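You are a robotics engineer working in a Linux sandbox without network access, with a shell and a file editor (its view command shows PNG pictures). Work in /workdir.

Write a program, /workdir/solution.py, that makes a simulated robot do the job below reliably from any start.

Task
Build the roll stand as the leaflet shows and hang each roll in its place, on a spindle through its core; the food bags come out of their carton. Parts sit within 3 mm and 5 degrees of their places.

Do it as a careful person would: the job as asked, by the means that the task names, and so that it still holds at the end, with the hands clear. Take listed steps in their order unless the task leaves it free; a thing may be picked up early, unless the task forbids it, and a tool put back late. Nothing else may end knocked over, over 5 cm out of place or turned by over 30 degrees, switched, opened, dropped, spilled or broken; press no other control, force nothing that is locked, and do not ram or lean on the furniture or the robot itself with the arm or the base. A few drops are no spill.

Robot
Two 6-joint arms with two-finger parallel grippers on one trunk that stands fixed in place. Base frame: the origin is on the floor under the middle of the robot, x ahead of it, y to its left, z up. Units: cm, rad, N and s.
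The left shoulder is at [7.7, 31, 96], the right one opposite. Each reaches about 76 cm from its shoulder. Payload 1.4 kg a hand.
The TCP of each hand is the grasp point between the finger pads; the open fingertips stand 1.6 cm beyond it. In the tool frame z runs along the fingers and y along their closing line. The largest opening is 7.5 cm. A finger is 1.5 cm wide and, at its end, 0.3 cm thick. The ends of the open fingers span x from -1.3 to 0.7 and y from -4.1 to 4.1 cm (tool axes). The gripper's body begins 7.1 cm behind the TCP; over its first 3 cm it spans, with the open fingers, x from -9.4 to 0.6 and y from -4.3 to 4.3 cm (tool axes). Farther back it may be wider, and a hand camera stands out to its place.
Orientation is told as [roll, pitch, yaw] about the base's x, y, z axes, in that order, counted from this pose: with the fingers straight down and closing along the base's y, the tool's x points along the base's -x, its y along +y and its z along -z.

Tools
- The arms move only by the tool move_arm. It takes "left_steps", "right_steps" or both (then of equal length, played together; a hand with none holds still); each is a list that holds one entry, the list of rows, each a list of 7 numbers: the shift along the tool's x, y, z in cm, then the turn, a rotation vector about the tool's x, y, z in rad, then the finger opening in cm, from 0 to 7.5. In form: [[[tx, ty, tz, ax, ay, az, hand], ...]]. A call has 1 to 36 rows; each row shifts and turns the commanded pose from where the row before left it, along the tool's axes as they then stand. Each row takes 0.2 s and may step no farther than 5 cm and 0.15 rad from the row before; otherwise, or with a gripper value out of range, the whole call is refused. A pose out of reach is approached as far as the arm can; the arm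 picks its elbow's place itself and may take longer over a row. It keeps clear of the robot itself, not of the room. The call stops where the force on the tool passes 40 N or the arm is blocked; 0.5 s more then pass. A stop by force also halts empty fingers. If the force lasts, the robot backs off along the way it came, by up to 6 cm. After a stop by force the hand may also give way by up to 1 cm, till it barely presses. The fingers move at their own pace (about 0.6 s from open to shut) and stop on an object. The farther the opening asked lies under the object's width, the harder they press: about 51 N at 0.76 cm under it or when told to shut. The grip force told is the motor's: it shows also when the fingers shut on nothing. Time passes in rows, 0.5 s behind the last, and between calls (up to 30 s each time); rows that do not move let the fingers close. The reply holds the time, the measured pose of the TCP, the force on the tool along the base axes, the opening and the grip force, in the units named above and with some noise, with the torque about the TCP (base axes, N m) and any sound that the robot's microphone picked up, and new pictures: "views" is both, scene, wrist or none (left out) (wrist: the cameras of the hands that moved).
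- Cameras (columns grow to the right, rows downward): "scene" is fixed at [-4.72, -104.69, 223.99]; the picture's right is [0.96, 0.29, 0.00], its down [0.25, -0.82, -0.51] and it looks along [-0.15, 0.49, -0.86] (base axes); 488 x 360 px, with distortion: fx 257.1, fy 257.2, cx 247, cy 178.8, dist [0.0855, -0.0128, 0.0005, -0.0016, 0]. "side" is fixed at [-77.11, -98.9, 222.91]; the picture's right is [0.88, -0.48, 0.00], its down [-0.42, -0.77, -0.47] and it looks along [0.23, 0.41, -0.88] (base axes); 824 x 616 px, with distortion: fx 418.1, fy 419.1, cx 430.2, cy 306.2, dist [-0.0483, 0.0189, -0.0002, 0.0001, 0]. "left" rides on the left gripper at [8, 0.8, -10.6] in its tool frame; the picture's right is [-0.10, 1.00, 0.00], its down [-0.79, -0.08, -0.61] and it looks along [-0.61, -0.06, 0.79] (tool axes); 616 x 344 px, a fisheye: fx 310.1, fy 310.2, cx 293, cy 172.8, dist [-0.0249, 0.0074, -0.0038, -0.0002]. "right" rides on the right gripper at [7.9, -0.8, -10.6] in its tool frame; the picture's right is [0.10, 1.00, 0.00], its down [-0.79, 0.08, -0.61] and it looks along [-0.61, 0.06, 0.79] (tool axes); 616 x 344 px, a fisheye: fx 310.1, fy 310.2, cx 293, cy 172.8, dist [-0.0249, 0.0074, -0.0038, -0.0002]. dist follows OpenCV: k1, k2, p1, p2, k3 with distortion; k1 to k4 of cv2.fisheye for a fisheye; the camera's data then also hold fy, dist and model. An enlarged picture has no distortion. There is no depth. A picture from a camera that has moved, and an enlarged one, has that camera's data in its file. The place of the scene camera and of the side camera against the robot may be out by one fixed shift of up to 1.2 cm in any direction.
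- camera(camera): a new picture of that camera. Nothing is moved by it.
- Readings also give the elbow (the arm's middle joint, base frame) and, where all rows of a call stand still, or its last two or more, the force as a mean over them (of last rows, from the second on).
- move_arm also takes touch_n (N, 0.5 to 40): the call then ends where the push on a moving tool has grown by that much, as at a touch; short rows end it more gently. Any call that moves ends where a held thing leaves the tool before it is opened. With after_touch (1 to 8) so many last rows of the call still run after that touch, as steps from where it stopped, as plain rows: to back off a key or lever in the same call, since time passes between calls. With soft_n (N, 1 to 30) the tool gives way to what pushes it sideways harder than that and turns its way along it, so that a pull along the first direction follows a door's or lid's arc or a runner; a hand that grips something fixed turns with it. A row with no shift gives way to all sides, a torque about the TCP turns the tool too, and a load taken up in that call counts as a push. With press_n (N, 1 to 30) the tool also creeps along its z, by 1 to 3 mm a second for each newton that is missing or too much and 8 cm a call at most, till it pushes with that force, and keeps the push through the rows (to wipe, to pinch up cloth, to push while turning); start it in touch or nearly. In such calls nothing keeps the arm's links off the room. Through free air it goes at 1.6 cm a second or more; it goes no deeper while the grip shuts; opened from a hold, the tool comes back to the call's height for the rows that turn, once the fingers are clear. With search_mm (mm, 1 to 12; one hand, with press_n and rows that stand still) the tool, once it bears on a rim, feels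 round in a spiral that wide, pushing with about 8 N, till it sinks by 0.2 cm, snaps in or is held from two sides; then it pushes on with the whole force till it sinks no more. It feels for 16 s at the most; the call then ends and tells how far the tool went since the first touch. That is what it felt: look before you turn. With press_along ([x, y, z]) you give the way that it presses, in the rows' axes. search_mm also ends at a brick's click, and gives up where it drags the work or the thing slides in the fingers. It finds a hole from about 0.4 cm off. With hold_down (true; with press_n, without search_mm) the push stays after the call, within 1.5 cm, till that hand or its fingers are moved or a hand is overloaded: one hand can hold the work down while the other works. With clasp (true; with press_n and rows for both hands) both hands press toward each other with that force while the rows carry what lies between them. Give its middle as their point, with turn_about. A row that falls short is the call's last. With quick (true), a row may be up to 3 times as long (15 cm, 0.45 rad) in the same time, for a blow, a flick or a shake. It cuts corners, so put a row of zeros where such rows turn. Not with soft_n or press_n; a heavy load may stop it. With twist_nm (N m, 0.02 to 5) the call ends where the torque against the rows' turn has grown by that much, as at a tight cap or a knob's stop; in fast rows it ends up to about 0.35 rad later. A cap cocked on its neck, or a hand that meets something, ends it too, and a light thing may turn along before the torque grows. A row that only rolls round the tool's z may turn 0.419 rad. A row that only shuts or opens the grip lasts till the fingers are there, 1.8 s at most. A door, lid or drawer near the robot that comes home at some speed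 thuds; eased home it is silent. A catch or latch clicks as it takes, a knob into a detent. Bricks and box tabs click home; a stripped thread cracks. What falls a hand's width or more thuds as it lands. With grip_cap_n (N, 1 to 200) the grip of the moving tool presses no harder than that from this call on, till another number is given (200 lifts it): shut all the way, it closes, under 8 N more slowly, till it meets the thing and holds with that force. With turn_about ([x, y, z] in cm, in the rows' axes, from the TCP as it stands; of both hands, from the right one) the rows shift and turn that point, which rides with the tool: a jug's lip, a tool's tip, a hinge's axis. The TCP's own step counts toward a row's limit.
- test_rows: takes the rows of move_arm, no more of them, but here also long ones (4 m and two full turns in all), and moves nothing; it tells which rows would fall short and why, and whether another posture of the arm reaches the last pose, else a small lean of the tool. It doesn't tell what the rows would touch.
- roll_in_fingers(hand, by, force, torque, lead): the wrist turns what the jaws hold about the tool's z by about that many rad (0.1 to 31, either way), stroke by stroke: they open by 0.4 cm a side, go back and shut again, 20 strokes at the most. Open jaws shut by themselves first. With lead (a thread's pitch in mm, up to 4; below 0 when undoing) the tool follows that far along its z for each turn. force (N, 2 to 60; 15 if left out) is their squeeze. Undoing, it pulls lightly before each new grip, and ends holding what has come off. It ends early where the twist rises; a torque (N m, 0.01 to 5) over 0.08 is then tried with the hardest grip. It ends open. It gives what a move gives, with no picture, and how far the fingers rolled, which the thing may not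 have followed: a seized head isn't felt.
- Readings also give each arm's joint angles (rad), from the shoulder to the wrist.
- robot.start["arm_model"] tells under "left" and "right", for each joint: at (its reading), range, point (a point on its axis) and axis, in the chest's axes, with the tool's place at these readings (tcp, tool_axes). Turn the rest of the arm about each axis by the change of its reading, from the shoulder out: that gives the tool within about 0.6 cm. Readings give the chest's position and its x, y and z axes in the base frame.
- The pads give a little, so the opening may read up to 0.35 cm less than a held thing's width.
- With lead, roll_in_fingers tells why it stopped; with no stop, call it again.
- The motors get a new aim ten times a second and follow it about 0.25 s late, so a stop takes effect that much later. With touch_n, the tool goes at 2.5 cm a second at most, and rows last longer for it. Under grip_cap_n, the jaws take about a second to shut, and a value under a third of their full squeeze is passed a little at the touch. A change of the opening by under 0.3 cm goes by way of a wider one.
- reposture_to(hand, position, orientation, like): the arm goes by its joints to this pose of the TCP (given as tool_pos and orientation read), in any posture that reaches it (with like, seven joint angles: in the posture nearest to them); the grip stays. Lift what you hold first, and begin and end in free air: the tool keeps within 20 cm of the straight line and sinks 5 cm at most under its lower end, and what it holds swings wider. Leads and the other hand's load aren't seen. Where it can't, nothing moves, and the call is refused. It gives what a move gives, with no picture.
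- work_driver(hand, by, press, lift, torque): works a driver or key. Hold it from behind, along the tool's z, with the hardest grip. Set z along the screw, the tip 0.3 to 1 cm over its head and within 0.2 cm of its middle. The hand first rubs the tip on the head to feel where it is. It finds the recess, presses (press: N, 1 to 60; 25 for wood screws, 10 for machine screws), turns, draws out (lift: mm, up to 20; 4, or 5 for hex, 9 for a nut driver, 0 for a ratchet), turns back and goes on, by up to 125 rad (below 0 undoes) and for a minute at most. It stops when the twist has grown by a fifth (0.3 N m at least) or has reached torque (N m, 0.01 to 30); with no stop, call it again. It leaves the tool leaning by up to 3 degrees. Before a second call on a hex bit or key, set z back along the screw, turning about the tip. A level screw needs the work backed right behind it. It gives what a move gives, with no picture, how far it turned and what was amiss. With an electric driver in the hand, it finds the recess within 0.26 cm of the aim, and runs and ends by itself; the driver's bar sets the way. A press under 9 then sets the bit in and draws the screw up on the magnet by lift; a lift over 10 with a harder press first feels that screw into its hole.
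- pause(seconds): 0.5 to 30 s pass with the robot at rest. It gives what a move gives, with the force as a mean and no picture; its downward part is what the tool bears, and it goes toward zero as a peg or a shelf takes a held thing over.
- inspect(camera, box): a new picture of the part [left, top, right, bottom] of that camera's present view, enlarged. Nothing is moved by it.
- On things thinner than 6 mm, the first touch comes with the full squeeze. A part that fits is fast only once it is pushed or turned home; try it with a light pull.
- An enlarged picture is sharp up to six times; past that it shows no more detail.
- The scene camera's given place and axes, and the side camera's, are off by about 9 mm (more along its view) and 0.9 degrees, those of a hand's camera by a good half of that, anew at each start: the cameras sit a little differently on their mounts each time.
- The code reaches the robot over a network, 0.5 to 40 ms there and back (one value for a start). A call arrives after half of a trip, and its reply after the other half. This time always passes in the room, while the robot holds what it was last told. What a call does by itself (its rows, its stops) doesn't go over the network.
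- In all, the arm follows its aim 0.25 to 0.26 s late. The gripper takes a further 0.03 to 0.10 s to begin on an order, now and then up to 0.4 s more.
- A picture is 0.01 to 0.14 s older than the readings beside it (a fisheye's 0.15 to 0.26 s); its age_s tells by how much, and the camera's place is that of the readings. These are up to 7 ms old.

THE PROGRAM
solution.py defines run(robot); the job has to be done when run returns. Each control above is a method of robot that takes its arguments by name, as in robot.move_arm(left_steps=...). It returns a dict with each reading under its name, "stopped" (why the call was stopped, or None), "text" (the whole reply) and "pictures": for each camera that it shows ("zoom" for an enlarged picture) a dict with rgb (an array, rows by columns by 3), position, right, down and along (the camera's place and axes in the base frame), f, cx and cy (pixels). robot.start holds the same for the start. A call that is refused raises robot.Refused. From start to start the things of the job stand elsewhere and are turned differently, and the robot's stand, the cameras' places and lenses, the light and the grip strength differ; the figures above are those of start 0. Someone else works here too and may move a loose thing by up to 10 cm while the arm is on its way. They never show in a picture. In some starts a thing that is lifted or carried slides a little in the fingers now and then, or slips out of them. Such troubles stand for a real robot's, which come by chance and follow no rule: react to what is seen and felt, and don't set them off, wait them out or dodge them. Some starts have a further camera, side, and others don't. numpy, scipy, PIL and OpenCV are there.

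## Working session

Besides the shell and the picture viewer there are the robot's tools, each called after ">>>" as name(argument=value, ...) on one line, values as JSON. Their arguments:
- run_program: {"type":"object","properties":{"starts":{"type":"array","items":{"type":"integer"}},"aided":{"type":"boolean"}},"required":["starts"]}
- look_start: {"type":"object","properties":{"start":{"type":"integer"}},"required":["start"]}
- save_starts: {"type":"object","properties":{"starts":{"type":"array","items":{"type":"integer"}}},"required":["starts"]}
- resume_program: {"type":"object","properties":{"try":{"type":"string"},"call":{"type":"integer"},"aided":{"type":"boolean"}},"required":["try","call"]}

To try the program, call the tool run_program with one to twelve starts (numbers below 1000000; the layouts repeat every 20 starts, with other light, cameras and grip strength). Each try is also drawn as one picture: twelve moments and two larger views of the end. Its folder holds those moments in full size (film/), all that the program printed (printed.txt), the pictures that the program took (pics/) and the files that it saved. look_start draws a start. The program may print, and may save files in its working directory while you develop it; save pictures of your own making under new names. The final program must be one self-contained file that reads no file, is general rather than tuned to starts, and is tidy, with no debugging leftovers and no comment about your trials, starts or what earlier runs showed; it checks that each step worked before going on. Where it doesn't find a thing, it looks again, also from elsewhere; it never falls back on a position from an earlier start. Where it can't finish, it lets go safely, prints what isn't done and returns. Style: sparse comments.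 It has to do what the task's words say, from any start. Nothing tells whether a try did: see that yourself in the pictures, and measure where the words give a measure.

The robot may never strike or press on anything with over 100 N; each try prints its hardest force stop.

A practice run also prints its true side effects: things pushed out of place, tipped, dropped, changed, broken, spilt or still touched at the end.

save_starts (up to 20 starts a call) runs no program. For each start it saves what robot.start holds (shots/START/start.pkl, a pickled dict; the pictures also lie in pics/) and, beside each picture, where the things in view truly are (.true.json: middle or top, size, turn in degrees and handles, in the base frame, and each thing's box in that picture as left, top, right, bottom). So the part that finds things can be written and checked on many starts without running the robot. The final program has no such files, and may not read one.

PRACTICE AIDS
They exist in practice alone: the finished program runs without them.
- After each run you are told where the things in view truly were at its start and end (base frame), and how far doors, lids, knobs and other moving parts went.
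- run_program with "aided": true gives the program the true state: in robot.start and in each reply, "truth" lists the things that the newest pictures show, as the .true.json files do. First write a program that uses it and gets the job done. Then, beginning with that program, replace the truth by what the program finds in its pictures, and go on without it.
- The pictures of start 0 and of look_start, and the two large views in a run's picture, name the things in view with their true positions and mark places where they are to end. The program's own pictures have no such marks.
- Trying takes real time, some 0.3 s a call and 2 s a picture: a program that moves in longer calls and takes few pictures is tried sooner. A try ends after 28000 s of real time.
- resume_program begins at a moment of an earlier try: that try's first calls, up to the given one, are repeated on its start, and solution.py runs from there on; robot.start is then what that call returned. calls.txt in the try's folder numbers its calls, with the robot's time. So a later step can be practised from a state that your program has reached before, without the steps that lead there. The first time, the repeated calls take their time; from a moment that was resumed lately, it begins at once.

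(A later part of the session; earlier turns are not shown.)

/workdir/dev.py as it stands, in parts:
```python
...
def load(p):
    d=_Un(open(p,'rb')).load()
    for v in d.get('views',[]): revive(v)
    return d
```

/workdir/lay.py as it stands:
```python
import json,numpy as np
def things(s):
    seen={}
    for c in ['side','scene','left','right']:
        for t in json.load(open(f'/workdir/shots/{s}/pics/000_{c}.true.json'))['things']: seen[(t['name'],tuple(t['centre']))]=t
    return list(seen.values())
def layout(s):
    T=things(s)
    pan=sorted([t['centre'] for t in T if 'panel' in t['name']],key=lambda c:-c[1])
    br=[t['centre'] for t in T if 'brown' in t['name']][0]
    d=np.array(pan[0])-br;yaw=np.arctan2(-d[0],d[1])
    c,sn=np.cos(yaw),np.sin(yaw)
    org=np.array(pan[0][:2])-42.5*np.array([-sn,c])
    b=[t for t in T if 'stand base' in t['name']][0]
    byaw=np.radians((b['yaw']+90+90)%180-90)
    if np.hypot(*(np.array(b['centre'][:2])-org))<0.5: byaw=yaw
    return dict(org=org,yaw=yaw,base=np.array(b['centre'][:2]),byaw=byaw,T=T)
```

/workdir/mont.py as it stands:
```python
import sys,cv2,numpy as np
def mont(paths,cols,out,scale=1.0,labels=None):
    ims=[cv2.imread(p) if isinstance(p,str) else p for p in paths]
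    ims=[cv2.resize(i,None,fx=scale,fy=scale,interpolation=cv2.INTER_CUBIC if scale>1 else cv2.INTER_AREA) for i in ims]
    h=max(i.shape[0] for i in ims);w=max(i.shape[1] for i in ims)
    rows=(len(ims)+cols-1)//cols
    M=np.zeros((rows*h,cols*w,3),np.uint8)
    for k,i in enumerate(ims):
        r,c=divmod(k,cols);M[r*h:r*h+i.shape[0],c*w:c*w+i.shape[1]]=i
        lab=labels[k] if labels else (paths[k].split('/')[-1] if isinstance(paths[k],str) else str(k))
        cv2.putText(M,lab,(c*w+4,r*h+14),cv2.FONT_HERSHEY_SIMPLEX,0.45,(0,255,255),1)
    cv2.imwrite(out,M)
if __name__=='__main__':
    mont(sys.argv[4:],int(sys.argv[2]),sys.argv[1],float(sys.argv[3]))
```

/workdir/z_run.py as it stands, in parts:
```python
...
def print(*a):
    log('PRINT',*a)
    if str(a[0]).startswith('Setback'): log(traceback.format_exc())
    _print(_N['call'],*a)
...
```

View /workdir/runs/031_start208/film.png

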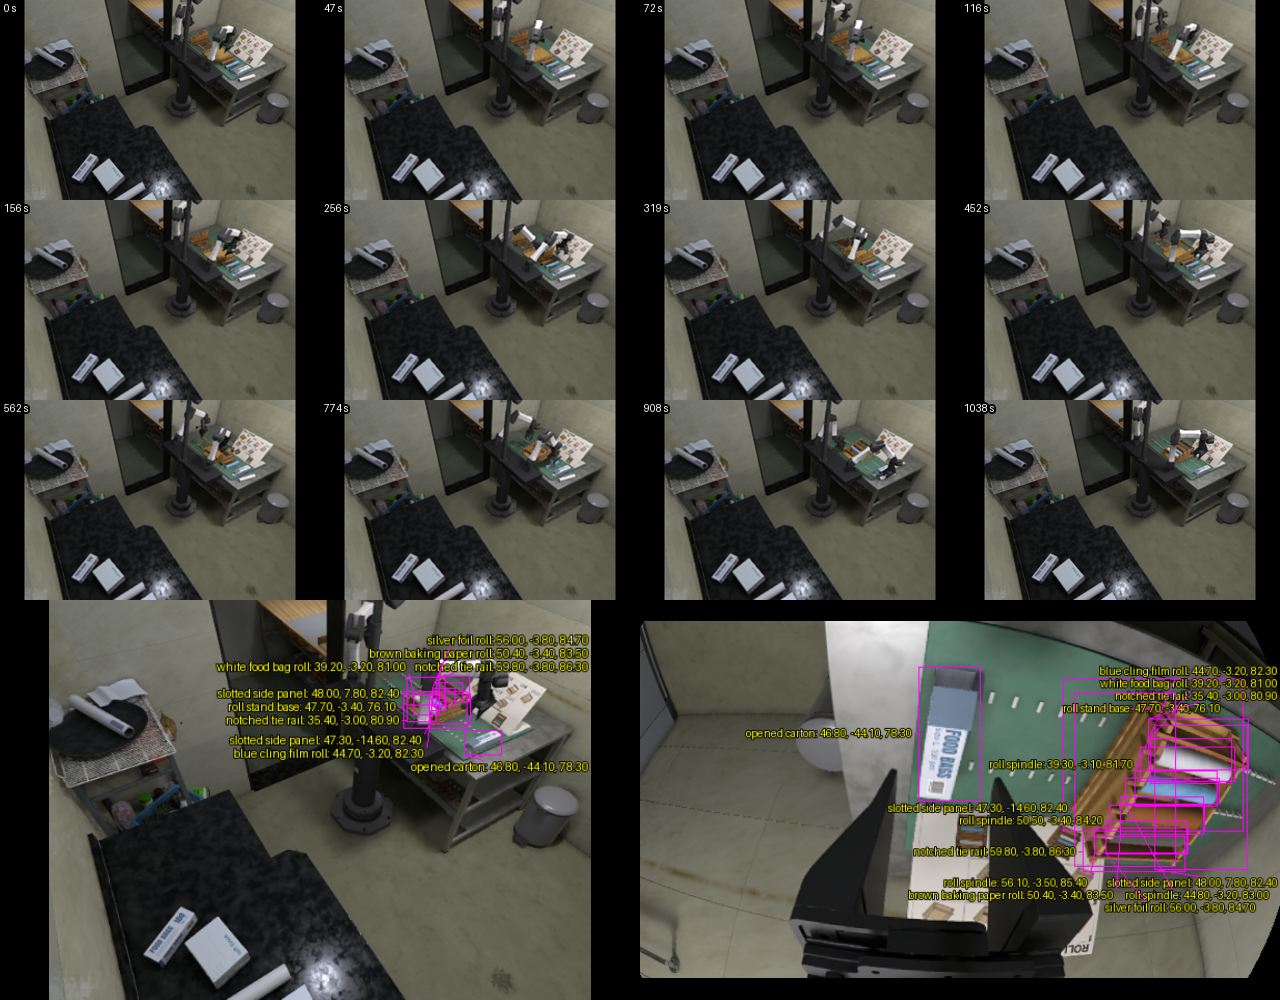

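```bash
cd /workdir && cat > meas.py <<'E'
"""offsets of the true end state; lines: start bx by | panels(2) | rails(2) | spindles(4) | white blue brown silver (x y z each)"""
import numpy as np,sys
for line in open(sys.argv[1]):
    if not line.strip(): continue
    v=np.array(line.replace('|',' ').split(),float);s=int(v[0]);b=v[1:3];P=v[3:].reshape(-1,3)
    pan,rail,sp,rl=P[:2],P[2:4],P[4:8],P[8:]
    rail=rail[np.argsort(rail[:,2])];sp=sp[np.argsort(sp[:,2])];pan=pan[np.argsort(-pan[:,1])]
    d=rail[1,:2]-rail[0,:2];e=pan[0,:2]-pan[1,:2]
    a=0.5*(np.arctan2(d[1],d[0])+np.arctan2(-e[0],e[1]));R=np.array([[np.cos(a),np.sin(a)],[-np.sin(a),np.cos(a)]])
    f=lambda Q:np.c_[(Q[:,:2]-b)@R.T,Q[:,2]]
    xs=np.array([-8.4,-2.8,2.8,8.4]);zs=np.array([81.8,83.0,84.2,85.4])
    o=[f(pan)-[[0,11.2,82.4],[0,-11.2,82.4]],f(rail)-[[-12.2,0,80.9],[12.2,0,86.3]],f(sp)-np.c_[xs,0*xs,zs],f(rl)-np.c_[xs,0*xs,zs-0.7]]
    print(s,' '.join(f"{n} {np.linalg.norm(x,axis=1).max():.2f}" for n,x in zip(['panel','rail','spindle','roll'],o)),'| roll dx',o[3][:,0].round(2),'dy',o[3][:,1].round(2),'sp dy',o[2][:,1].round(2))
E
cat > r031.txt <<'E'
200 55.5 0.2|55.4 11.4 82.4 55.5 -11.0 82.4|67.6 0.2 86.3 43.2 0.1 80.9|52.7 0.2 83.0 58.1 0.2 84.2 63.8 0.3 85.4 47.0 0.2 81.7|46.9 0.1 81.1 52.7 0.2 82.3 58.1 0.2 83.5 63.8 0.0 84.8
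201 42.8 6.2|42.1 17.3 82.4 43.4 -5.0 82.4|30.6 5.5 80.9 54.9 6.8 86.3|40.0 5.9 83.0 45.5 6.4 84.2 51.2 6.6 85.4 34.4 5.8 81.7|34.4 5.7 81.1 39.9 6.0 82.3 45.5 6.3 83.5 51.1 6.6 84.7
202 46.5 -8.0|45.8 3.1 82.4 47.1 -19.2 82.4|34.3 -8.7 80.9 58.6 -7.4 86.3|49.3 -7.9 84.2 38.1 -8.5 81.7 54.9 -7.5 85.4 43.7 -8.2 83.0|38.0 -8.4 81.1 43.8 -8.3 82.2 49.2 -7.9 83.5 54.9 -7.5 84.7
203 51.7 2.3|51.2 13.5 82.4 52.1 -8.9 82.4|39.4 1.8 80.9 63.8 2.8 86.3|48.7 2.3 83.0 54.3 2.5 84.2 60.0 2.6 85.4 43.3 2.1 81.7|43.2 2.0 81.0 48.8 2.3 82.3 54.3 2.5 83.5 60.1 2.8 84.7
204 43.3 -1.3|42.9 9.8 82.4 43.7 -12.5 82.4|31.1 -1.9 80.9 55.5 -0.8 86.3|40.5 -1.4 83.0 46.2 -1.1 84.2 51.6 -0.9 85.4 35.0 -1.6 81.7|35.1 -1.7 81.0 40.5 -1.5 82.3 46.1 -1.4 83.5 51.6 -1.0 84.7
205 45.9 4.5|46.3 15.7 82.4 45.4 -6.7 82.4|33.7 4.8 80.9 58.1 4.1 86.3|48.8 4.5 84.2 54.3 4.2 85.4 43.0 4.7 83.0 37.6 4.8 81.7|37.5 4.7 81.0 43.0 4.4 82.2 48.7 4.4 83.5 54.4 4.3 84.8
206 46.1 8.3|46.0 19.5 82.4 46.0 -2.9 82.4|33.8 8.2 80.9 58.2 8.4 86.3|43.2 8.3 83.0 48.9 8.4 84.2 54.4 8.4 85.4 37.5 8.3 81.7|37.5 8.3 81.1 43.1 8.3 82.3 48.9 8.2 83.5 54.4 8.2 84.7
207 51.8 -13.6|51.5 -2.4 82.4 52.0 -24.8 82.4|63.9 -13.3 86.3 39.6 -13.8 80.9|49.0 -13.6 83.0 54.5 -13.5 84.2 60.1 -13.3 85.4 43.4 -13.7 81.7|43.5 -13.8 81.1 48.9 -13.8 82.3 54.5 -13.5 83.5 60.1 -13.4 84.7
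208 47.7 -3.4|48.0 7.8 82.4 47.3 -14.6 82.4|35.4 -3.0 80.9 59.8 -3.8 86.3|44.8 -3.2 83.0 50.5 -3.4 84.2 56.1 -3.5 85.4 39.3 -3.1 81.7|39.2 -3.2 81.0 44.7 -3.2 82.3 50.4 -3.4 83.5 56.0 -3.8 84.7
209 35.4 11.1|35.3 22.3 82.4 35.5 -0.1 82.4|23.2 10.9 80.9 47.5 11.2 86.3|27.0 11.1 81.7 32.6 11.1 83.0 38.2 11.3 84.2 43.9 11.2 85.4|26.9 11.1 81.0 32.5 10.9 82.3 38.1 11.1 83.5 43.8 11.1 84.7
210 41.2 -13.3|41.2 -2.1 82.4 41.2 -24.5 82.4|29.0 -13.3 80.9 53.4 -13.3 86.3|38.3 -13.3 83.0 43.9 -13.3 84.2 49.7 -13.3 85.4 32.9 -13.3 81.7|33.1 -13.2 81.1 38.3 -13.4 82.3 43.9 -13.2 83.5 49.7 -13.5 84.7
211 50.6 11.4|50.8 22.6 82.4 50.2 0.2 82.4|62.7 11.0 86.3 38.4 11.8 80.9|47.7 11.5 83.0 53.3 11.3 84.2 59.0 11.2 85.4 42.0 11.6 81.7|41.9 11.7 81.0 47.6 11.4 82.3 53.4 11.4 83.5 58.9 11.1 84.8
E
python3 meas.py r031.txt; sed -n 1385,1700p solution.py
```

```text
200 panel 0.05 rail 0.11 spindle 0.20 roll 0.28 | roll dx [-0.2  0.  -0.2 -0.1] dy [-0.06  0.01 -0.01 -0.24] sp dy [ 0.04  0.01 -0.01  0.06]
201 panel 0.11 rail 0.11 spindle 0.14 roll 0.11 | roll dx [-0.01 -0.11 -0.1  -0.09] dy [-0.03 -0.04 -0.05 -0.06] sp dy [ 0.07 -0.14  0.05 -0.07]
202 panel 0.11 rail 0.11 spindle 0.11 roll 0.20 | roll dx [-0.11  0.09 -0.1   0.01] dy [ 0.08 -0.15 -0.05  0.03] sp dy [-0.03 -0.04 -0.06  0.03]
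203 panel 0.05 rail 0.11 spindle 0.23 roll 0.22 | roll dx [-0.11 -0.1  -0.19  0.01] dy [0.04 0.12 0.09 0.16] sp dy [ 0.14  0.12  0.09 -0.04]
204 panel 0.11 rail 0.11 spindle 0.14 roll 0.23 | roll dx [ 0.19 -0.01 -0.01 -0.09] dy [-0.07 -0.09 -0.21 -0.04] sp dy [0.04 0.01 0.08 0.06]
205 panel 0.11 rail 0.12 spindle 0.15 roll 0.24 | roll dx [-0.   -0.09  0.    0.1 ] dy [-0.09 -0.2  -0.    0.09] sp dy [ 0.01  0.1   0.1  -0.01]
206 panel 0.15 rail 0.11 spindle 0.23 roll 0.20 | roll dx [-0.2 -0.2 -0.  -0.1] dy [ 0.04  0.01 -0.11 -0.13] sp dy [0.04 0.01 0.09 0.07]
207 panel 0.06 rail 0.10 spindle 0.15 roll 0.17 | roll dx [ 0.1 -0.1 -0.1 -0.1] dy [-0.02 -0.14  0.04  0.02] sp dy [0.08 0.06 0.04 0.12]
208 panel 0.06 rail 0.11 spindle 0.17 roll 0.23 | roll dx [-0.1  -0.2  -0.1  -0.09] dy [-0.07  0.1   0.09 -0.13] sp dy [0.03 0.11 0.09 0.17]
209 panel 0.02 rail 0.10 spindle 0.17 roll 0.20 | roll dx [-0.1 -0.1 -0.1 -0. ] dy [ 0.09 -0.17 -0.03 -0.09] sp dy [0.09 0.03 0.17 0.01]
210 panel 0.00 rail 0.00 spindle 0.14 roll 0.32 | roll dx [ 0.3 -0.1 -0.1  0.1] dy [ 0.1 -0.1  0.1 -0.2] sp dy [0. 0. 0. 0.]
211 panel 0.13 rail 0.10 spindle 0.23 roll 0.32 | roll dx [-0.31 -0.2  -0.   -0.09] dy [ 0.04 -0.09  0.08 -0.05] sp dy [-0.06  0.01 -0.02  0.05]
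        before = [mover.place for mover in movers]
        for scale, extra in ((1, 0.0), (9, 0.1)):
            fit = self.look(hands, {part: scale * doubt for part, doubt in doubts.items()}, views)
            if all(fit.shows(part, extra) for part in doubts):
                return fit
            for mover, place in zip(movers, before):
                mover.place = place
        return None

    def examine(self, hands, doubts):
        """A recheck with enlarged views of the ends of the last rod among the parts."""
        rods = [part for part in doubts if isinstance(part.shape, Rod)]
        return self.recheck(hands, doubts, self.close_ups(hands, rods[-1]) if rods else None)

    def vantages(self, hand, groups, span=(19, 32), margin=3.0, steep=0.5, across=0 * X, unlike=(), avoid=()):
        """Tool poses from which the camera sees each group of points from above and across a line, the best first."""
        points = np.vstack(groups)
        share = block_diag(*[np.full((len(group), 1), 1 / len(group)) for group in groups])
        middle, count = points.mean(0), 3000
        bearing = np.arctan2(*(middle - hand.shoulder())[1::-1])
        yaw, tip, lean = RANDOM.uniform((-1.9, -0.6, -0.4), (1.9, 0.6, 0.9), (count, 3)).T
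        poses = turn(Z, bearing + yaw) @ turn(X, tip) @ turn(Y, -lean) @ FINGERS_DOWN
        aim = hand.lens.rays(hand.lens.centre + RANDOM.uniform((-190, -125), (190, -10), (count, 2)))
        seen = apply(hand.camera.place, aim * RANDOM.uniform(*span, (count, 1)))
        poses[:, :3, 3] = middle - np.einsum("nij,nj->ni", poses[:, :3, :3], seen)
        q, room = hand.solve(poses)
        keep = (room > 0.06) & (poses[:, 2, 3] > BOARD_Z + margin)
        poses, q = np.concatenate([hand.pose[None], poses[keep]]), np.vstack([hand.q, q[keep]])
        eyes = poses @ hand.camera.place
        p = apply(inv(eyes), points)
        worth = hand.lens.shows(p, 12) * np.minimum(1.0, span[0] / np.linalg.norm(p, axis=2))
        sights = unit(eyes[:, None, :3, 3] - points)
        worth *= np.clip(sights[..., 2] / steep, 0, 1) ** 3 * (1 - (sights @ across) ** 2) ** 1.5
        worth *= in_sight(hand.camera.pose, p.reshape(-1, 3), self.limbs(hand)).reshape(worth.shape)
        toil = 0.002 * np.linalg.norm((q - hand.q) * JOINT_LEVERS, axis=1)
        for eye in unlike:
            toil += 0.6 * np.exp(-np.linalg.norm(eyes[:, :3, 3] - eye[:3, 3], axis=1) / 10)

        def merit(k):
            return np.log(worth[k] @ share + 0.02).mean(-1) - toil[k]

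        order = []
        for some in np.array_split(np.argsort(-merit(np.arange(len(q)))), len(q) // 150 + 1):
            if len(order) < 50:
                some = some[self.gaps(hand, q[some], parts=self.limbs(self.other(hand)) + list(avoid), far=4.5) > 4]
                order += list(some[self.gaps(hand, q[some], parts=self.still(), far=margin + 0.5) > margin])
        if not order:
            raise Trouble(f"the {hand.name} camera has no place to look from")
        order = order[:70]
        screens = self.still() + self.limbs(self.other(hand)) + list(avoid)
        for k in order:
            worth[k] *= in_sight(eyes[k], p[k], screens)
        return poses[order][np.argsort(-merit(order))]

    def watch(self, hand, groups, **options):
        """Goes to the best vantage point to which there is a way."""
        goals = self.vantages(hand, groups, **options)
        goal = next((goal for goal in goals[::4] if self.route(hand, goal, 1.5) is not None), goals[0])
        if apart(goal, hand.pose) > 0.1:
            self.travel(hand, goal)

    def patch(self, x0, x1, y0, y1):
        """Points over a part of the table, given in the board's axes."""
        x, y = grid(np.linspace(x0, x1, 5), np.linspace(y0, y1, 6))
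        return apply(self.board.pose, np.c_[x, y, np.full(len(x), 3.0)])

    def calibrate(self, hand, view):
        """Finds how the camera sits on its mount, from the outline of the dark fingers. Tells whether it did."""
        given = hand.camera.place
        bright = np.dstack([np.log(view.rgb.mean(-1) + 8), view.colours[..., :GREY].sum(-1)])

        def contrast(d):
            uv = view.pixels(apply(inv(view.pose), marks["point"]) - d[:, None])
            out = marks["normal"] * marks["lit"][:, None]
            steps = [sample(bright, uv + k * out) - sample(bright, uv - k * out) for k in reaches]
            return np.tanh(steps).mean((2, 3)).sum(0)

        for reaches, widths in (((2.5, 7), (1.7, 1.7, 3.4)), ((2,), (0.3, 0.4, 0.8))):
            marks = outline(view, hand.body, hand.fingers)
            hand.camera.place = hand.camera.place @ along(climb(contrast, widths, 3600))
        uv = outline(view, hand.body, hand.fingers)["uv"]
        (left, top), (right, bottom) = np.clip([uv.min(0) - 12, uv.max(0) + 12], 0, view.size)
        middle = (left + right) // 2
        views = [view] + [self.enlarge(hand, (a, top, b, bottom)) for a, b in ((left, middle), (middle, right))]
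        fit = Fit(views, hand.body, hand.fingers, {hand.camera: spread(0.15, 0.15, 0.3, 0.1, 0.1, 0.4)})
        found = all(fit.support([finger])[1] > 0.7 for finger in hand.fingers)
        hand.camera.place = hand.camera.place if found else given
        return found

    def sight_board(self, view, guess, widths):
        """Roughly where the board lies and how the camera is tilted, by the colours; and how well they match."""
        eye, uv = view.pose, view.grid(9).reshape(-1, 2)
        rays = view.rays(uv)
        keep = np.isinf(cast(eye, rays, self.limbs(*self.hands))[0]) & (rays @ eye[2, :3] < -0.25) & (rays[:, 2] > 0.5)
        rays, seen = rays[keep], sample(view.colours, uv[keep]).argmax(1)
        ahead = eye[:3, :3] @ unit(np.array([0, -0.3, 1]))
        pivot = along(eye[:3, 3] + ahead * (BOARD_Z - eye[2, 3]) / ahead[2])
        nominal = Part("board", BOARD, shift())
        fixed = [nominal, Part("leaflet", LEAFLET, shift())] + racked(nominal)
        spots = np.column_stack(grid(np.arange(-30, 50, 0.8), np.arange(-80, 80, 0.8), 0.0))

        def chances(source, scene):
            colour = cast(along(source), unit(spots - source), scene)[2].reshape(100, 200)
            return (AKIN / AKIN.sum(1, keepdims=True))[np.where(colour == OTHER, GREY, colour)]

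        def score(d):
            camera = inv(nudge(pivot, d) @ inv(pivot) @ guess) @ eye
            slant = rays @ np.swapaxes(camera[:, :3, :3], 1, 2)
            ground = camera[:, None, :2, 3] - slant[..., :2] / slant[..., 2:] * camera[:, None, 2:3, 3]
            cell = np.clip(((ground - spots[0, :2]) / 0.8).round(), 0, (99, 199)).astype(int)
            return odds[cell[..., 0], cell[..., 1], seen].mean(1)

        for blur, widths in ((2.5, [*widths[:2], 0.1, 0.01, 0.01, widths[2]]), (1.2, [4, 4, 2.5, 0.1, 0.1, 0.1]),
                             (0.7, [2, 2, 1.5, 0.05, 0.05, 0.05])):
            bare, full = (chances((inv(guess) @ eye)[:3, 3], scene) for scene in (fixed, fixed + laid_out(nominal)))
            loose = cv2.GaussianBlur(np.maximum(full - bare, 0), (0, 0), 4)
            chance = cv2.GaussianBlur(bare, (0, 0), blur) * (1 - loose.sum(-1, keepdims=True)) + loose
            odds = np.log(chance + 0.02)
            best = climb(score, widths)
            merit, guess = score(best[None])[0], nudge(pivot, best) @ inv(pivot) @ guess
        level = nudge(along(eye[:3, 3]), np.r_[0, 0, 0, np.cross(guess[:3, 2], Z)]) @ along(-eye[:3, 3])
        board = flat_pose(*(level @ guess)[:2, 3], BOARD_Z, heading(level @ guess))
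        return board, board @ inv(guess) @ eye, merit

    def locate(self, hand, view):
        """Searches widely, by the edges, for the pose of the hand that took a view. Returns its support and it."""
        anchors = [part for part in [self.board] + self.things if not part.rides(hand)]
        start, tries = hand.place, []
        for step in self.board.pose @ shift(*grid((0, -2.5, 2.5), (0, -3.3, 3.3, -6.6, 6.6))) @ inv(self.board.pose):
            hand.place = step @ start
            fit = Fit([view], self.parts(), anchors, {hand: ASTRAY})
            (count, share), board_share = fit.support(anchors), fit.support([self.board])[1]
            tries.append((share * (count > 100 and board_share > 0.6), hand.place))
            if tries[-1][0] > 0.88:
                break
        hand.place = start
        return best_of(tries)

    def take_bearings(self, hand, first):
        """Calibrates a camera and ties its hand to the board. The first hand also fixes the board's place."""
        self.jaws(hand, 6.0)
        tried, calibrated = [], False
        for _ in range(5):
            strips = [self.patch(-17, 14, *ys) for ys in ((-46, -36), (-20, 20), (20, 36), (36, 46))]
            self.watch(hand, strips, span=(36, 48), margin=7.0, steep=0.7, unlike=tried)
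            view, = self.shoot(hand, balance=True)
            calibrated = calibrated or self.calibrate(hand, view)
            tried.append(view.pose)
            board, eye, _ = self.sight_board(view, self.board.pose, (6, 6, 0.12))
            self.board.place = board if first else self.board.place
            hand.place = self.board.pose @ inv(board) @ eye @ inv(hand.camera.place)
            share, place = self.locate(hand, view)
            if calibrated and share > 0.72:
                back = along(first * (eye - place @ hand.camera.place)[:3, 3] * (1, 1, 0))
                self.board.place = back @ self.board.place
                hand.restart(back @ place)
                self.look([hand], views=[view])
                return view.frozen(self.limbs(*self.hands))
            hand.place = hand.pose_at(hand.q)
        raise Trouble(f"the {hand.name} camera does not find the board")

    def candidates(self, part, views):
        """Likely places with their doubts, which are wider for a part that lies on other things."""
        search = Search(part.shape, views, self.still(), self.board.pose)
        stances = turn(X, [0, np.pi / 2, -np.pi / 2][:3 if part.shape in (PANEL, RAIL) else 1])
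        for stance in stances:
            for place in search.likely(stance, 15 // len(stances)):
                low = apply(place, part.shape.skin)[:, 2].min() < ground(*place[:2, 3]) + 0.2
                yield place, FOUND + DROPPED * (not low or abs(place[2, 0]) > 0.01)

    def family(self, part):
        """A part and what is fixed in it."""
        return [part] + [thing for thing in self.things + self.missing if thing.holder is part and thing.doubt is None]

    def try_place(self, part, views, doubt):
        """Fits a part to frozen views, and tells how well it shows there, up to about 1."""
        family, worth = self.family(part), {}
        others = [other for other in self.still() if other not in family]
        for view in views:
            p = apply(inv(view.pose) @ part.pose, part.shape.skin[::3])
            shown = view.shows(p) & in_sight(view.pose, p, others + view.blockers)
            worth[view] = (shown / np.linalg.norm(p, axis=1)).mean()
        views = [view for view in sorted(views, key=worth.get)[-3:] if worth[view] > 0.3 * max(worth.values())]
        if not views:
            return 0.0
        doubts = {part: loosened(part, doubt), **{view.camera: spread(*[0.05] * 3, *[0.1] * 3) for view in views}}
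        fit = Fit(views, others + family, family, doubts)
        for view in views:
            fit.undo(view.camera)
        (count, share), (ends, end_share) = (fit.support(family, across=a, clear=0.2) for a in (False, True))
        part.doubt = fit.doubt(part) + 4 * SEEN
        merit = 0.7 * share * min(1, count / 30) + 0.3 * end_share * min(1, ends / 8)
        return merit * (0.5 + 0.5 * likeness(part, views, others + family[1:]))

    def plausible(self, part):
        """Whether a part rests on something, and does not run through another thing."""
        skin = apply(part.pose, part.shape.skin)[None]
        spine = apply(part.pose, (part.shape.low + part.shape.high) / 2 + np.linspace(-9, 9, 37)[:, None] * X)[None]
        solid = [thing for thing in self.things if thing.name not in CONTAINERS.get(part.name, ())]
        twin = any(np.linalg.norm((inv(other.pose) @ part.pose)[1:3, 3]) < 0.8 for other in self.named(part.name))
        return (not twin and clearance(skin, solid)[0] > -0.45 and clearance(spine, solid)[0] > 0
                and clearance(skin, self.fixtures + self.things)[0] < 0.8)

    def detect(self, part, views, guesses):
        """Looks for a missing part in these views, first at the guessed places. Tells whether it is there.

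        One view can only bear out a guess, and a faint likeness counts only when much of the table has been seen.
        """
        least = np.interp(len(views), (2, 8), (0.8, 0.6))
        holder, tries = part.holder, [(least, part.place, part.doubt)]
        part.holder = self.board
        for group in [[(place, FOUND) for place in guesses], self.candidates(part, views)][:len(views)]:
            for part.place, doubt in group:
                merit = self.try_place(part, views, lying(part, doubt)) * (1 - 0.35 * deceptive(part.place))
                tries.append((merit * self.plausible(part), part.place, part.doubt))
                if tries[-1][0] > 0.9:
                    break
            if best_of(tries)[0] > 0.8:
                break
        merit, part.place, part.doubt = best_of(tries)
        part.holder = self.board if merit > least else holder
        return merit > least

    def relocate(self, part, views, bias):
        """Searches these views for a part that has pivoted in the fingers or has slid along itself."""
        views = [view.frozen([limb for limb in self.limbs(*self.hands) if not limb.rides(part)]) for view in views]
        searches = [grid(0, np.arange(-10, 10.1, 2))]
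        if part.holder in self.hands:
            searches.insert(0, grid(np.radians(np.arange(-63, 64, 7)), 0))
        for pivots, slides in searches:
            start, doubt, tries = part.place, 5 * unsure(part), [(0.45, part.place, part.doubt)]
            for pivot, slide in zip(pivots, slides):
                part.place = turn(Y, pivot) @ start @ shift(slide)
                merit = self.try_place(part, views, doubt) + bias * (pivot == slide == 0)
                tries.append((merit, part.place, part.doubt))
            _, part.place, part.doubt = best_of(tries)

    def scan(self, region, hands=None):
        """Adds a view of this part of the table to the recent ones. A hand that has gone astray is found again."""
        patch = self.patch(*region)
        hand = min(hands or self.hands, key=lambda h: np.linalg.norm(patch.mean(0) - h.shoulder()) + 25 * bool(h.held))
        if not hand.held:
            self.jaws(hand, OPEN)
        self.make_room(hand, (along(patch.mean(0) + 15 * Z) @ FINGERS_DOWN)[None])
        self.watch(hand, [patch], span=(28, 44), margin=5.0, steep=0.85, unlike=[view.pose for view in self.recent])
        fit = self.look([hand])
        count, share = fit.support([part for part in fit.wanted if not part.rides(hand)])
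        if count > 100 and share < 0.68:
            better, place = self.locate(hand, fit.views[0])
            if better > share + 0.15:
                hand.restart(place)
                fit = self.look([hand], views=fit.views)
        if fit.good:
            self.recent = self.recent[-11:] + [fit.views[0].frozen(self.limbs(*self.hands))]
        elif count > 20 and share < 0.35 and region != MIDDLE:
            self.scan(MIDDLE, [hand])

    def spot(self, part, guesses):
        """Takes a missing part in again if the recent views show it."""
        if not (self.recent and self.detect(part, self.recent, guesses)):
            return False
        family = self.family(part)
        self.things += family
        self.missing = [thing for thing in self.missing if thing not in family]
        return True

    def find(self, part, guesses):
        """Looks for a missing part in the recent views, then from place after place, outward from the first guess."""
        x, y = np.clip(guesses[0][:2, 3], (-6, -48), (12, 44))
        regions = sorted(REGIONS, key=lambda region: abs(np.mean(region[2:]) - y))
        for region in [(x - 16, x + 16, y - 13, y + 13)] * 2 + regions + regions[:3]:
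            if self.spot(part, guesses):
                return True
            self.scan(region)
        return self.spot(part, guesses)

    def find_board(self):
        guess = flat_pose(47, 0, BOARD_Z, 0)
        sights = [self.sight_board(view, guess, (22, 28, 0.25)) for view in self.shoot(*self.hands)]
        self.board.place = max(sights, key=lambda sight: sight[2])[0]
        self.things, self.missing = racked(self.board), []
        self.recent = [self.take_bearings(self.left, True)]

    def place_trunk(self):
        """The room's axes are tied to the board; this puts the robot's body where the shoulders are in them."""
        left, right = self.left.shoulder(), self.right.shoulder()
        middle = (left + right - self.left.chain.points[0] - self.right.chain.points[0]) / 2
        self.trunk.place = flat_pose(*middle[:2], 0, np.arctan2(right[0] - left[0], left[1] - right[1]))


# ---------------------------------------------------------------- handling

TOUCH = 22
SQUEEZE = {"carton": 14, **dict.fromkeys(ROLLS, 35)}
LEANS = np.arange(-0.2, 0.91, 0.1)
EDGEWAYS = (-np.pi / 2, np.pi / 2)
NO_WAY = -np.inf, None


def grips(xs, zs, leans, spins=0.0, best=(0.0, 0.2), weights=(0.06, 0.6)):
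    """Tool poses across a part, in its axes, and what each costs for straying from the best x and lean.

    Both count forward, away from the hand's camera.
    """
    x, z, lean, flip, spin = grid(xs, zs, leans, (0, np.pi), spins)
    poses = turn(X, spin) @ turn(Z, flip) @ shift(x, 0, z) @ turn(Y, -lean) @ FINGERS_DOWN
    cost = weights[0] * abs(x - best[0]) + weights[1] * abs(lean - best[1]) + 0.4 * (z - z.min()) + 0.6 * abs(spin)
    return poses, cost


def usual_grips(part):
    if part.shape is PANEL:
        between_slots = (-10.3, -6.5, -5.6, -4.7, -1.2, 0, 1.2, 4.7, 5.6)
        poses, cost = grips(between_slots, 0, LEANS, best=(1.5, 0.3), weights=(0.08, 0.6))
        return shift(z=panel_top(poses[:, 0, 3]) - 2.4) @ poses, cost
    if part.shape is RAIL:
```

```bash
cd /workdir && python3 - <<'E'
from dev import *
import glob
fs=sorted(glob.glob('runs/029_start129/step*.pkl'))
d=load(fs[-1]);T=d['truth'].get('end') or d['truth'].get('now')
for t in T[:5]: print(t)
E
head -30 runs/031_start208/calls.txt; ls runs/031_start208/pics | head -30
```

```text
{'name': 'roll stand base', 'centre': [35.4, 11.1, 76.1], 'size': [26.2, 29.6, 2.8], 'yaw': -90.0, 'tilt': 0, 'foot_top_z': [74.7, 77.5]}
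{'name': 'slotted side panel', 'centre': [35.3, 22.3, 82.4], 'size': [28.0, 1.0, 11.8], 'yaw': 0.0, 'tilt': 0, 'foot_top_z': [76.5, 88.3]}
{'name': 'notched tie rail', 'centre': [23.2, 11.0, 80.9], 'size': [26.0, 0.8, 3.2], 'yaw': -89.0, 'tilt': 0, 'foot_top_z': [79.3, 82.5]}
{'name': 'slotted side panel', 'centre': [35.5, -0.1, 82.4], 'size': [28.0, 1.0, 11.8], 'yaw': 0.0, 'tilt': 0, 'foot_top_z': [76.5, 88.3]}
{'name': 'notched tie rail', 'centre': [47.6, 11.2, 86.3], 'size': [26.0, 0.8, 3.2], 'yaw': -90.0, 'tilt': 0, 'foot_top_z': [84.7, 87.9]}
1 2.7 s move_arm
2 7.3 s move_arm
3 10.2 s move_arm
4 10.9 s move_arm
5 12.0 s inspect
6 12.1 s inspect
7 15.8 s move_arm
8 19.4 s move_arm
9 20.1 s move_arm
10 21.7 s move_arm
11 24.2 s move_arm
12 24.9 s move_arm
13 26.3 s move_arm
14 30.7 s move_arm
15 31.4 s move_arm
16 39.6 s move_arm
17 41.0 s move_arm
18 47.1 s move_arm
19 47.8 s move_arm
20 49.6 s move_arm
21 52.8 s move_arm
22 55.9 s move_arm
23 56.6 s move_arm
24 57.8 s inspect
25 57.9 s inspect
26 62.0 s move_arm
27 66.6 s move_arm
28 67.3 s move_arm
29 68.9 s move_arm
30 71.4 s move_arm
000_left.json
000_left.png
000_right.json
000_right.png
000_scene.json
000_scene.png
000_side.json
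000_side.png
001_left.json
001_left.png
001_right.json
001_right.png
005_left.json
005_left.png
006_zoom.json
006_zoom.png
007_zoom.json
007_zoom.png
011_left.json
011_left.png
015_left.json
015_left.png
019_left.json
019_left.png
025_right.json
025_right.png
026_left.json
026_left.png
026_right.json
026_right.png
```

```bash
cd /workdir && cat src/i_rolls.py
```

```text
# ---------------------------------------------------------------- the rolls

SPINS = np.linspace(-1, 1, 21)
IN_CARTON = shift(-5.7, 0, 2.25)
HALF_OUT, DRAWN = shift(-9.8, 0, 2.25), shift(CARTON.low[0] - ROLL_HALF - 1.0, 0, 2.45)
SPINDLE_GRIPS = grips((-12.3, -6.1), (0.4, 1.1, 1.4), LEANS[3:], (-0.6, -0.3, 0, 0.3, 0.6),
                      best=(-12.3, 0.6), weights=(0.08, 1.5))
END_GRIP = grips(-12.3, 0.4, 0.7)[0][0]
SECOND_XS = (-6.5, -6, -5.5, -5, -4.5, -4)
IN_CORE = spread(0.6, 0.12, 0.06, 0, 0.1, 0.5)


class Berth(Slot):
    """Where a roll hangs on its spindle."""

    def __init__(self, name, x, seat):
        super().__init__(f"{name} roll", name, shift(x, 0, FLOOR + seat + SPINDLE_R - CORE_PLAY) @ ACROSS)
        self.depth = panel_top(x + 1) - seat

    def spun(self):
        """The hanging roll's poses, turned about its axis."""
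        return combined(self.places, turn(X, SPINS))


def draw_grips(place, xs):
    """Grips on a roll at this place in the carton that keep the fingers off the carton's mouth."""
    grasps, cost = grips(xs, 0.4, LEANS, best=(xs[-1], 0.45))
    keep = clearance(apply(place @ grasps, finger_skin(4.0)), [Part("carton", CARTON, shift())]) > 1.1
    return grasps[keep], cost[keep]


class Hanger(Builder):
    """Threads the rolls on their spindles and hangs them."""

    def __init__(self, robot):
        super().__init__(robot)
        self.berths = [Berth(*item) for item in zip(ROLLS, SPINDLE_X[::-1], SPINDLE_SEATS[::-1])]
        self.slots, self.carton = self.slots + self.berths, None

    def vacate(self, slot):
        if slot in self.berths and slot.parts:
            roll, spindle = slot.parts
            spindle.put(spindle.pose, roll)
        super().vacate(slot)

    def rest(self, spindle, roll):
        """Lets the spindle lie on the bottom of the core. Returns how far it is off the roll's middle."""
        x = (inv(roll.pose) @ spindle.pose)[0, 3]
        spindle.put(unspun(roll.pose) @ shift(x, 0, -CORE_PLAY), roll)
        return x

    def show(self, hand, near):
        """Goes to a pose near this one at which each camera sees the other hand's load well."""
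        other = self.other(hand)
        poses = along(RANDOM.uniform(-13, 13, (900, 3))) @ near
        q, room = hand.solve(poses)
        merit = -0.02 * apart(near, poses) - 0.1 * self.overhang(poses @ hand.held.place)
        tools = {hand: poses, other: other.pose}
        for viewer, load in ((hand, other.held), (other, hand.held)):
            p = apply(inv(tools[viewer] @ viewer.camera.place) @ tools[load.holder] @ load.place, load.shape.skin[::5])
            free = in_sight(viewer.camera.pose, p.reshape(-1, 3), self.limbs(viewer)).reshape(p.shape[:2])
            worth = viewer.lens.shows(p, 10) * free * np.minimum(1, 20 / np.linalg.norm(p, axis=2))
            merit += np.log(worth.mean(1) + 0.03)
        order = np.argsort(-merit + 99 * (room < 0.05))[:80]
        self.go(hand, poses[order[np.argmax(self.gaps(hand, q[order]) > 3)]])

    def review(self, *parts):
        """Searches for parts that may have pivoted in the fingers."""
        views = self.look(self.hands).views
        for part in parts:
            self.relocate(part, views, 0.03)

    def line_up(self, roll, grasp, start):
        """Holds the roll where the left hand, with this grip, can run a spindle into it from this far off.

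        Returns the spindle's axes in the roll's, and how near to the middle the hands let it get.
        """
        axes, xs = turn(Z, np.pi) @ turn(X, np.linspace(-1.75, 1.75, 11)), np.arange(0, -8.5, -0.1)
        tools = roll.pose @ combined(axes, shift(xs)) @ grasp
        fingers = finger_skin(4 * SPINDLE_R)
        free = clearance(apply(tools, fingers), [roll], far=1.0) > 0.2
        free &= clearance(apply(tools, np.vstack([fingers, PALM.skin])), self.right.body, far=2.5) > 2.1
        free = free.reshape(len(axes), -1)
        axes, stops = axes[free.any(1)], xs[free[free.any(1)].argmax(1)]
        axes, stops = np.tile(axes, (3, 1, 1)), np.maximum(np.r_[stops, stops - 0.4, stops - 2], xs[-1])
        ways = axes[:, None] @ shift(np.linspace(-start - 2, stops, 4).T) @ grasp
        holds = np.tile(inv(roll.place), (len(ways), 1, 1, 1))
        found = len(ways) and self.meeting((self.right, holds), (self.left, ways), 0.8 * stops)
        if not found:
            raise Trouble(f"the hands find no place to thread the {roll.name} roll")
        pose, way = found
        if self.left.held:
            self.go(self.left, pose @ ways[way, 0])
        self.go(self.right, self.carrying(self.right, pose))
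        return axes[way], stops[way]

    def run_in(self, roll, spindle, axis, stop):
        """Pushes the held spindle along the core up to the stop, and leaves it there."""
        hand = self.left
        end, rested = raised(roll.pose @ axis @ shift(stop), -0.2), self.right.pose
        while apart(spindle.pose, end, 0) > 1.5:
            share = min(1.0, 9.0 / apart(spindle.pose, end, 0))
            target = self.carrying(hand, nudge(end, (1 - share) * offset(end, spindle.pose) * np.eye(6)[0]))
            self.slide(hand, target, pace=0.9, free=False)
            if apart(hand.pose, target, 10) > 1.8 or apart(self.right.pose, rested, 10) > 1.4:
                self.slide(hand, self.carrying(hand, roll.pose @ axis @ shift(-27)), pace=1.0, free=False)
                self.show(hand, self.carrying(hand, roll.pose @ axis @ shift(-18)))
                self.review(roll, spindle)
                raise Trouble(f"the spindle does not run into the {roll.name} roll")
        self.slide(hand, self.carrying(hand, end), pace=0.4, free=False)
        self.let_go(hand, roll)
        spindle.doubt = IN_CORE
        return self.rest(spindle, roll)

    def aim(self, roll, spindle, place):
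        """Brings the held spindle to this place before the core. Tells whether its tip shows in line with that."""
        self.go(self.left, self.carrying(self.left, roll.pose @ place))
        for _ in range(3):
            self.settle(self.left, self.carrying(self.left, roll.pose @ place), 0.25, 22)
            if not self.examine(self.hands, {roll: 0.25 * unsure(roll), spindle: 0.5 * unsure(spindle)}):
                return False
            if np.hypot(*apply(inv(roll.pose) @ spindle.pose, [SPINDLE_HALF, 0, 0])[1:]) < 0.35:
                break
        return True

    def thread(self, roll, spindle):
        start = ROLL_HALF + SPINDLE_HALF + 3.0
        self.forward(roll)
        self.forward(spindle)
        axis, stop = self.line_up(roll, inv(spindle.place), start)
        for attempt in range(4):
            self.show(self.left, self.carrying(self.left, roll.pose @ axis @ shift(8 - start)))
            fit = self.recheck(self.hands, {roll: unsure(roll), spindle: unsure(spindle)})
            if not fit:
                self.review(roll, spindle)
            elif (attempt > 1 or fit.support([spindle])[0] > 45) and self.aim(roll, spindle, axis @ shift(-start)):
                return self.run_in(roll, spindle, axis, stop)
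        raise Trouble(f"the {roll.name} roll or its spindle has shifted in the fingers")

    def centre(self, roll, spindle):
        """Takes the spindle by the end that stands out, with a slimmer grip, and pushes it on."""
        axis, stop = self.line_up(roll, END_GRIP, abs(self.rest(spindle, roll)) + 3)
        x = self.rest(spindle, roll)
        spindle.put(along(-CORE_PLAY * Z) @ roll.pose @ shift(x) @ axis, roll)
        self.take(self.left, spindle, END_GRIP)
        return self.run_in(roll, spindle, axis, stop)

    def hanging(self, hand, place, x, z):
        """The tool pose that brings the held roll this far along and above its place in the base's axes."""
        return self.carrying(hand, self.base.pose @ place @ shift(x, 0, z))

    def observe(self, hand, place, eyes):
        """Takes the other hand's camera to a new point from which it sees an end of the roll that is being hung."""
        observer = self.other(hand)
        spots = [grid((6, 10, 12, 13), (-1, 1), (2.3, 4)), grid((10.5, 12.2, 13), (-0.6, 0.6), 1.0)]
        coming = hand.ghost(self.hanging(hand, place, 0, 0)) + [Part("", hand.held.shape, place, self.base)]
        self.watch(observer, [apply(self.base.pose @ place, np.column_stack(spot)) for spot in spots], span=(18, 28),
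                   steep=0.6, across=self.base.pose[:3, 1], unlike=eyes, avoid=coming)
        eyes.append(observer.camera.pose)

    def gauge(self, hand, spindle, place, eyes):
        """Whether the spindle lies in its slots, and how far it is off their middle; 0 if no view tells that."""
        for again in (True, True, False):
            doubts = {hand.held: 0.3 * unsure(hand.held), spindle: IN_PLACE, self.base: 4 * SEEN}
            fit = self.examine([hand, self.other(hand)], doubts)
            gauged = bool(fit) and fit.doubt(spindle)[0, 0] < 0.1 ** 2
            if gauged or not again:
                break
            self.observe(hand, place, eyes)
        ends = apply(inv(self.base.pose @ raised(place, CORE_PLAY)) @ spindle.pose, BEARINGS)
        return bool(fit) and np.abs(ends[:, 1:]).max() < 0.55, gauged * ends[:, 0].mean()

    def lodge(self, hand, spindle, place, clear):
        """Lowers the roll till its spindle lies in the slots. A spindle that is off centre is lifted and set anew."""
        roll, eyes = hand.held, []
        self.observe(hand, place, eyes)
        self.rest(spindle, roll)
        doubts = {roll: unsure(roll), spindle: IN_CORE, self.base: NUDGED}
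        self.align(hand, raised(place, clear + 1.2), 0.4, doubts)
        for attempt in range(6):
            if attempt == 3:
                self.observe(hand, place, eyes)
            off = self.rest(spindle, roll)
            x = np.clip(-off, -0.45, 0.45)
            if offset(self.base.pose @ place, roll.pose)[2] > clear:
                self.settle(hand, self.hanging(hand, place, x, clear + 0.6), 0.15, way=-0.5 * Z)
            else:
                self.settle(hand, self.hanging(hand, place, x, 2 * CORE_PLAY + 0.7), 0.1, 3, way=-0.4 * Z)
            self.slide(hand, self.hanging(hand, place, x, CORE_PLAY), pace=0.5, free=False)
            off += offset(self.base.pose @ place, roll.pose)[0]
            spindle.put(self.base.pose @ place @ shift(off, 0, CORE_PLAY), self.base)
            seated, off = self.gauge(hand, spindle, place, eyes)
            if seated and abs(off) < 0.11 + 0.02 * attempt:
                return True
            if seated:
                self.slide(hand, self.hanging(hand, place, np.clip(off, -0.45, 0.45), CORE_PLAY), pace=0.4, free=False)
            self.rest(spindle, roll)
            self.slide(hand, raised(hand.pose, CORE_PLAY + 0.9 if seated else clear + 0.5), pace=0.6, free=False)
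            if not seated:
                self.align(hand, raised(place, clear + 1.2), 0.3, doubts)
        return False

    def hang(self, hand, berth):
        """Lays the spindle in its slots, then centres the roll on it."""
        roll, observer = hand.held, self.other(hand)
        spindle, = self.contents(roll)
        ease = self.ease(hand, roll, self.base.pose @ berth.spun(), inv(roll.place))
        side, spin = divmod(np.argmax(2 * ease - 0.5 * np.tile(abs(SPINS), 2)), len(SPINS))
        place, clear = berth.places[side], 2 * CORE_PLAY + berth.depth
        self.reframe(roll, roll.pose @ turn(X, -SPINS[spin]))
        self.go(hand, self.hanging(hand, place, 0, clear + 2.5))
        if not self.lodge(hand, spindle, place, clear):
            self.slide(hand, raised(hand.pose, clear + 1))
            raise Trouble(f"the spindle of the {berth.label} does not settle in its slots")
        for attempt in range(4):
            self.settle(hand, self.hanging(hand, place, 0, 0.3), 0.07, 2, way=-0.4 * Z)
            self.examine([hand, observer], {roll: 0.1 * unsure(roll), self.base: 2 * SEEN})
            if abs(offset(self.base.pose @ place, roll.pose)[0]) < 0.08 + 0.02 * attempt:
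                break
        self.let_go(hand, self.base)
        roll.place = place @ shift(offset(place, roll.place)[0])
        berth.parts = {roll: place, spindle: raised(place, CORE_PLAY)}
        self.audit(berth, [observer, hand])

    def in_carton(self, part):
        """Whether a part reaches into the carton."""
        return (self.carton in self.things and part.name == "white"
                and clearance(apply(part.pose, part.shape.skin)[None], [self.carton])[0] < -0.4)

    def stow(self, roll):
        x = apply(inv(self.carton.pose), roll.pose[:3, 3])[0]
        roll.holder, roll.place = self.carton, shift(x, *IN_CARTON[1:3, 3])

    def strokes(self, roll, goals):
        """The merit and the grip of each stroke that draws the roll out: by its end at first, then near its middle."""
        if self.way_out(self.carton.pose[None])[0] < 0.4:
            return [NO_WAY]
        here, half_out, drawn = (self.carton.pose @ place[None] for place in (roll.place, HALF_OUT, DRAWN))
        if roll.place[0, 3] < HALF_OUT[0, 3] + 0.6:
            return [self.choose(self.right, roll, draw_grips(roll.place, SECOND_XS), [here, drawn, *goals])]
        return [self.choose(self.right, roll, draw_grips(roll.place, (-9, -8.5)), [here, half_out]),
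                self.choose(self.right, roll, draw_grips(HALF_OUT, SECOND_XS), [half_out, drawn, *goals])]

    def way_out(self, poses):
        """With the carton at each of these poses, how far the roll stays from other things as it comes out."""
        skin = apply(np.array([DRAWN, raised(DRAWN, 4)]), ROLLS["white"].skin).reshape(-1, 3)
        return clearance(apply(poses, skin), self.obstacles(self.carton), far=1.5)

    def carton_place(self, roll, goals):
        """A free place near by at which the roll can be drawn out."""
        carton = self.carton
        x, y, yaw = RANDOM.uniform((-6, -42, -0.8), (9, -24, 2.0), (4000, 3)).T
        here, places = carton.place, flat_pose(x, y, 0, yaw)
        skins = apply(self.board.pose @ places, carton.shape.skin)
        places = places[clearance(skins, self.obstacles(carton), far=1.0) > 0.9]
        places = places[self.way_out(self.board.pose @ places) > 0.8]
        feet = apply(places, box(CARTON.low[0], CARTON.high[0], -2.7, 2.7, 0, 0))
        places = places[(ground(feet[..., 0] - 0.5, feet[..., 1] - 0.5) == 0).all(1)]
        drawn, ways = self.board.pose @ places @ DRAWN, [NO_WAY]
        ease = self.ease(self.right, roll, drawn[:, None], draw_grips(HALF_OUT, [-5.5])[0][::3]).max(1)
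        toil = 0.02 * apart(here, places, 10) + 0.1 * self.overhang(drawn)
        for k in np.argsort(toil - 1.2 * ease)[:60:3]:
            place = places[k]
            carton.place = place
            merit = min(merit for merit, _ in self.strokes(roll, goals))
            carton.place = here
            ways.append((min(merit, self.carton_grip(place)[0]) - toil[k], place))
        return best_of(ways)[1]

    def carton_grip(self, place):
        stages = [self.carton.pose[None], (self.board.pose @ place)[None]]
        return self.choose(self.right, self.carton, usual_grips(self.carton), stages)

    def move_carton(self, place):
        merit, grasp = NO_WAY if place is None else self.carton_grip(place)
        if np.isinf(merit):
            raise Trouble("the carton cannot be moved")
        self.take(self.right, self.carton, grasp)
        self.lift(self.right)
        self.put_down(self.right, place[None])

    def unpack(self, roll, goals):
        """Draws the roll out of its carton, which is first set where there is room for that."""
        hand, carton = self.right, self.carton
        if min(merit for merit, _ in self.strokes(roll, goals)) < 0.5:
            self.move_carton(self.carton_place(roll, goals))
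        for _ in range(3):
            (merit, grasp), *more = self.strokes(roll, goals)
            if np.isinf(merit):
                break
            self.take(hand, roll, grasp)
            start, end = hand.pose, carton.pose @ (raised(HALF_OUT, 0.15) @ shift(-0.2) if more else DRAWN)
            self.watch(self.left, ends_of(carton), span=(26, 45), avoid=hand.ghost(self.carrying(hand, end)))
            self.slide(hand, raised(start, 0.15), self.carrying(hand, end), pace=0.8)
            if not self.recheck(self.hands, {carton: FOUND}) or apart(roll.pose, end, 5) > 1.5:
                self.slide(hand, raised(start, 0.15), pace=0.8)
                self.let_go(hand, carton)
                self.forget(carton)
                raise Trouble("the food bags do not come out of their carton")
            if not more:
                return self.lift(hand)
            self.let_go(hand, carton)
            self.stow(roll)
        raise Trouble("the food bags cannot be reached in their carton")

    def load(self, berth):
        """Brings a roll and a spindle together and hangs them."""
        if not self.named(berth.name):
            raise Trouble(f"the {berth.label} is missing")
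        (roll,), goals = self.named(berth.name), [self.base.pose @ berth.spun()]
        if self.right.held is roll and not self.serves(self.right, goals):
            self.put_back(self.right)
        if self.packed(roll):
            self.unpack(roll, goals)
        errands = [(roll, self.plan(roll, usual_grips(roll), goals, [self.right])[1])]
        if not self.contents(roll):
            free = [part for part in self.named("spindle") if part.holder.name not in ROLLS and not self.slot_of(part)]
            if not free:
                raise Trouble("a spindle is missing")
            ways = [(*self.plan(part, SPINDLE_GRIPS, [], [self.left]), part) for part in self.held_first(free)]
            _, steps, spindle = best_of(ways)
            errands.append((spindle, steps))
        for part, steps in sorted(errands, key=lambda errand: -len(errand[1] or ())):
            self.fetch(part, steps)
        if not self.contents(roll):
            self.thread(roll, self.left.held)
        spindle, = self.contents(roll)
        self.forward(roll)
        if self.rest(spindle, roll) > 0.9:
            self.centre(roll, spindle)
        self.hang(self.right, berth)
```

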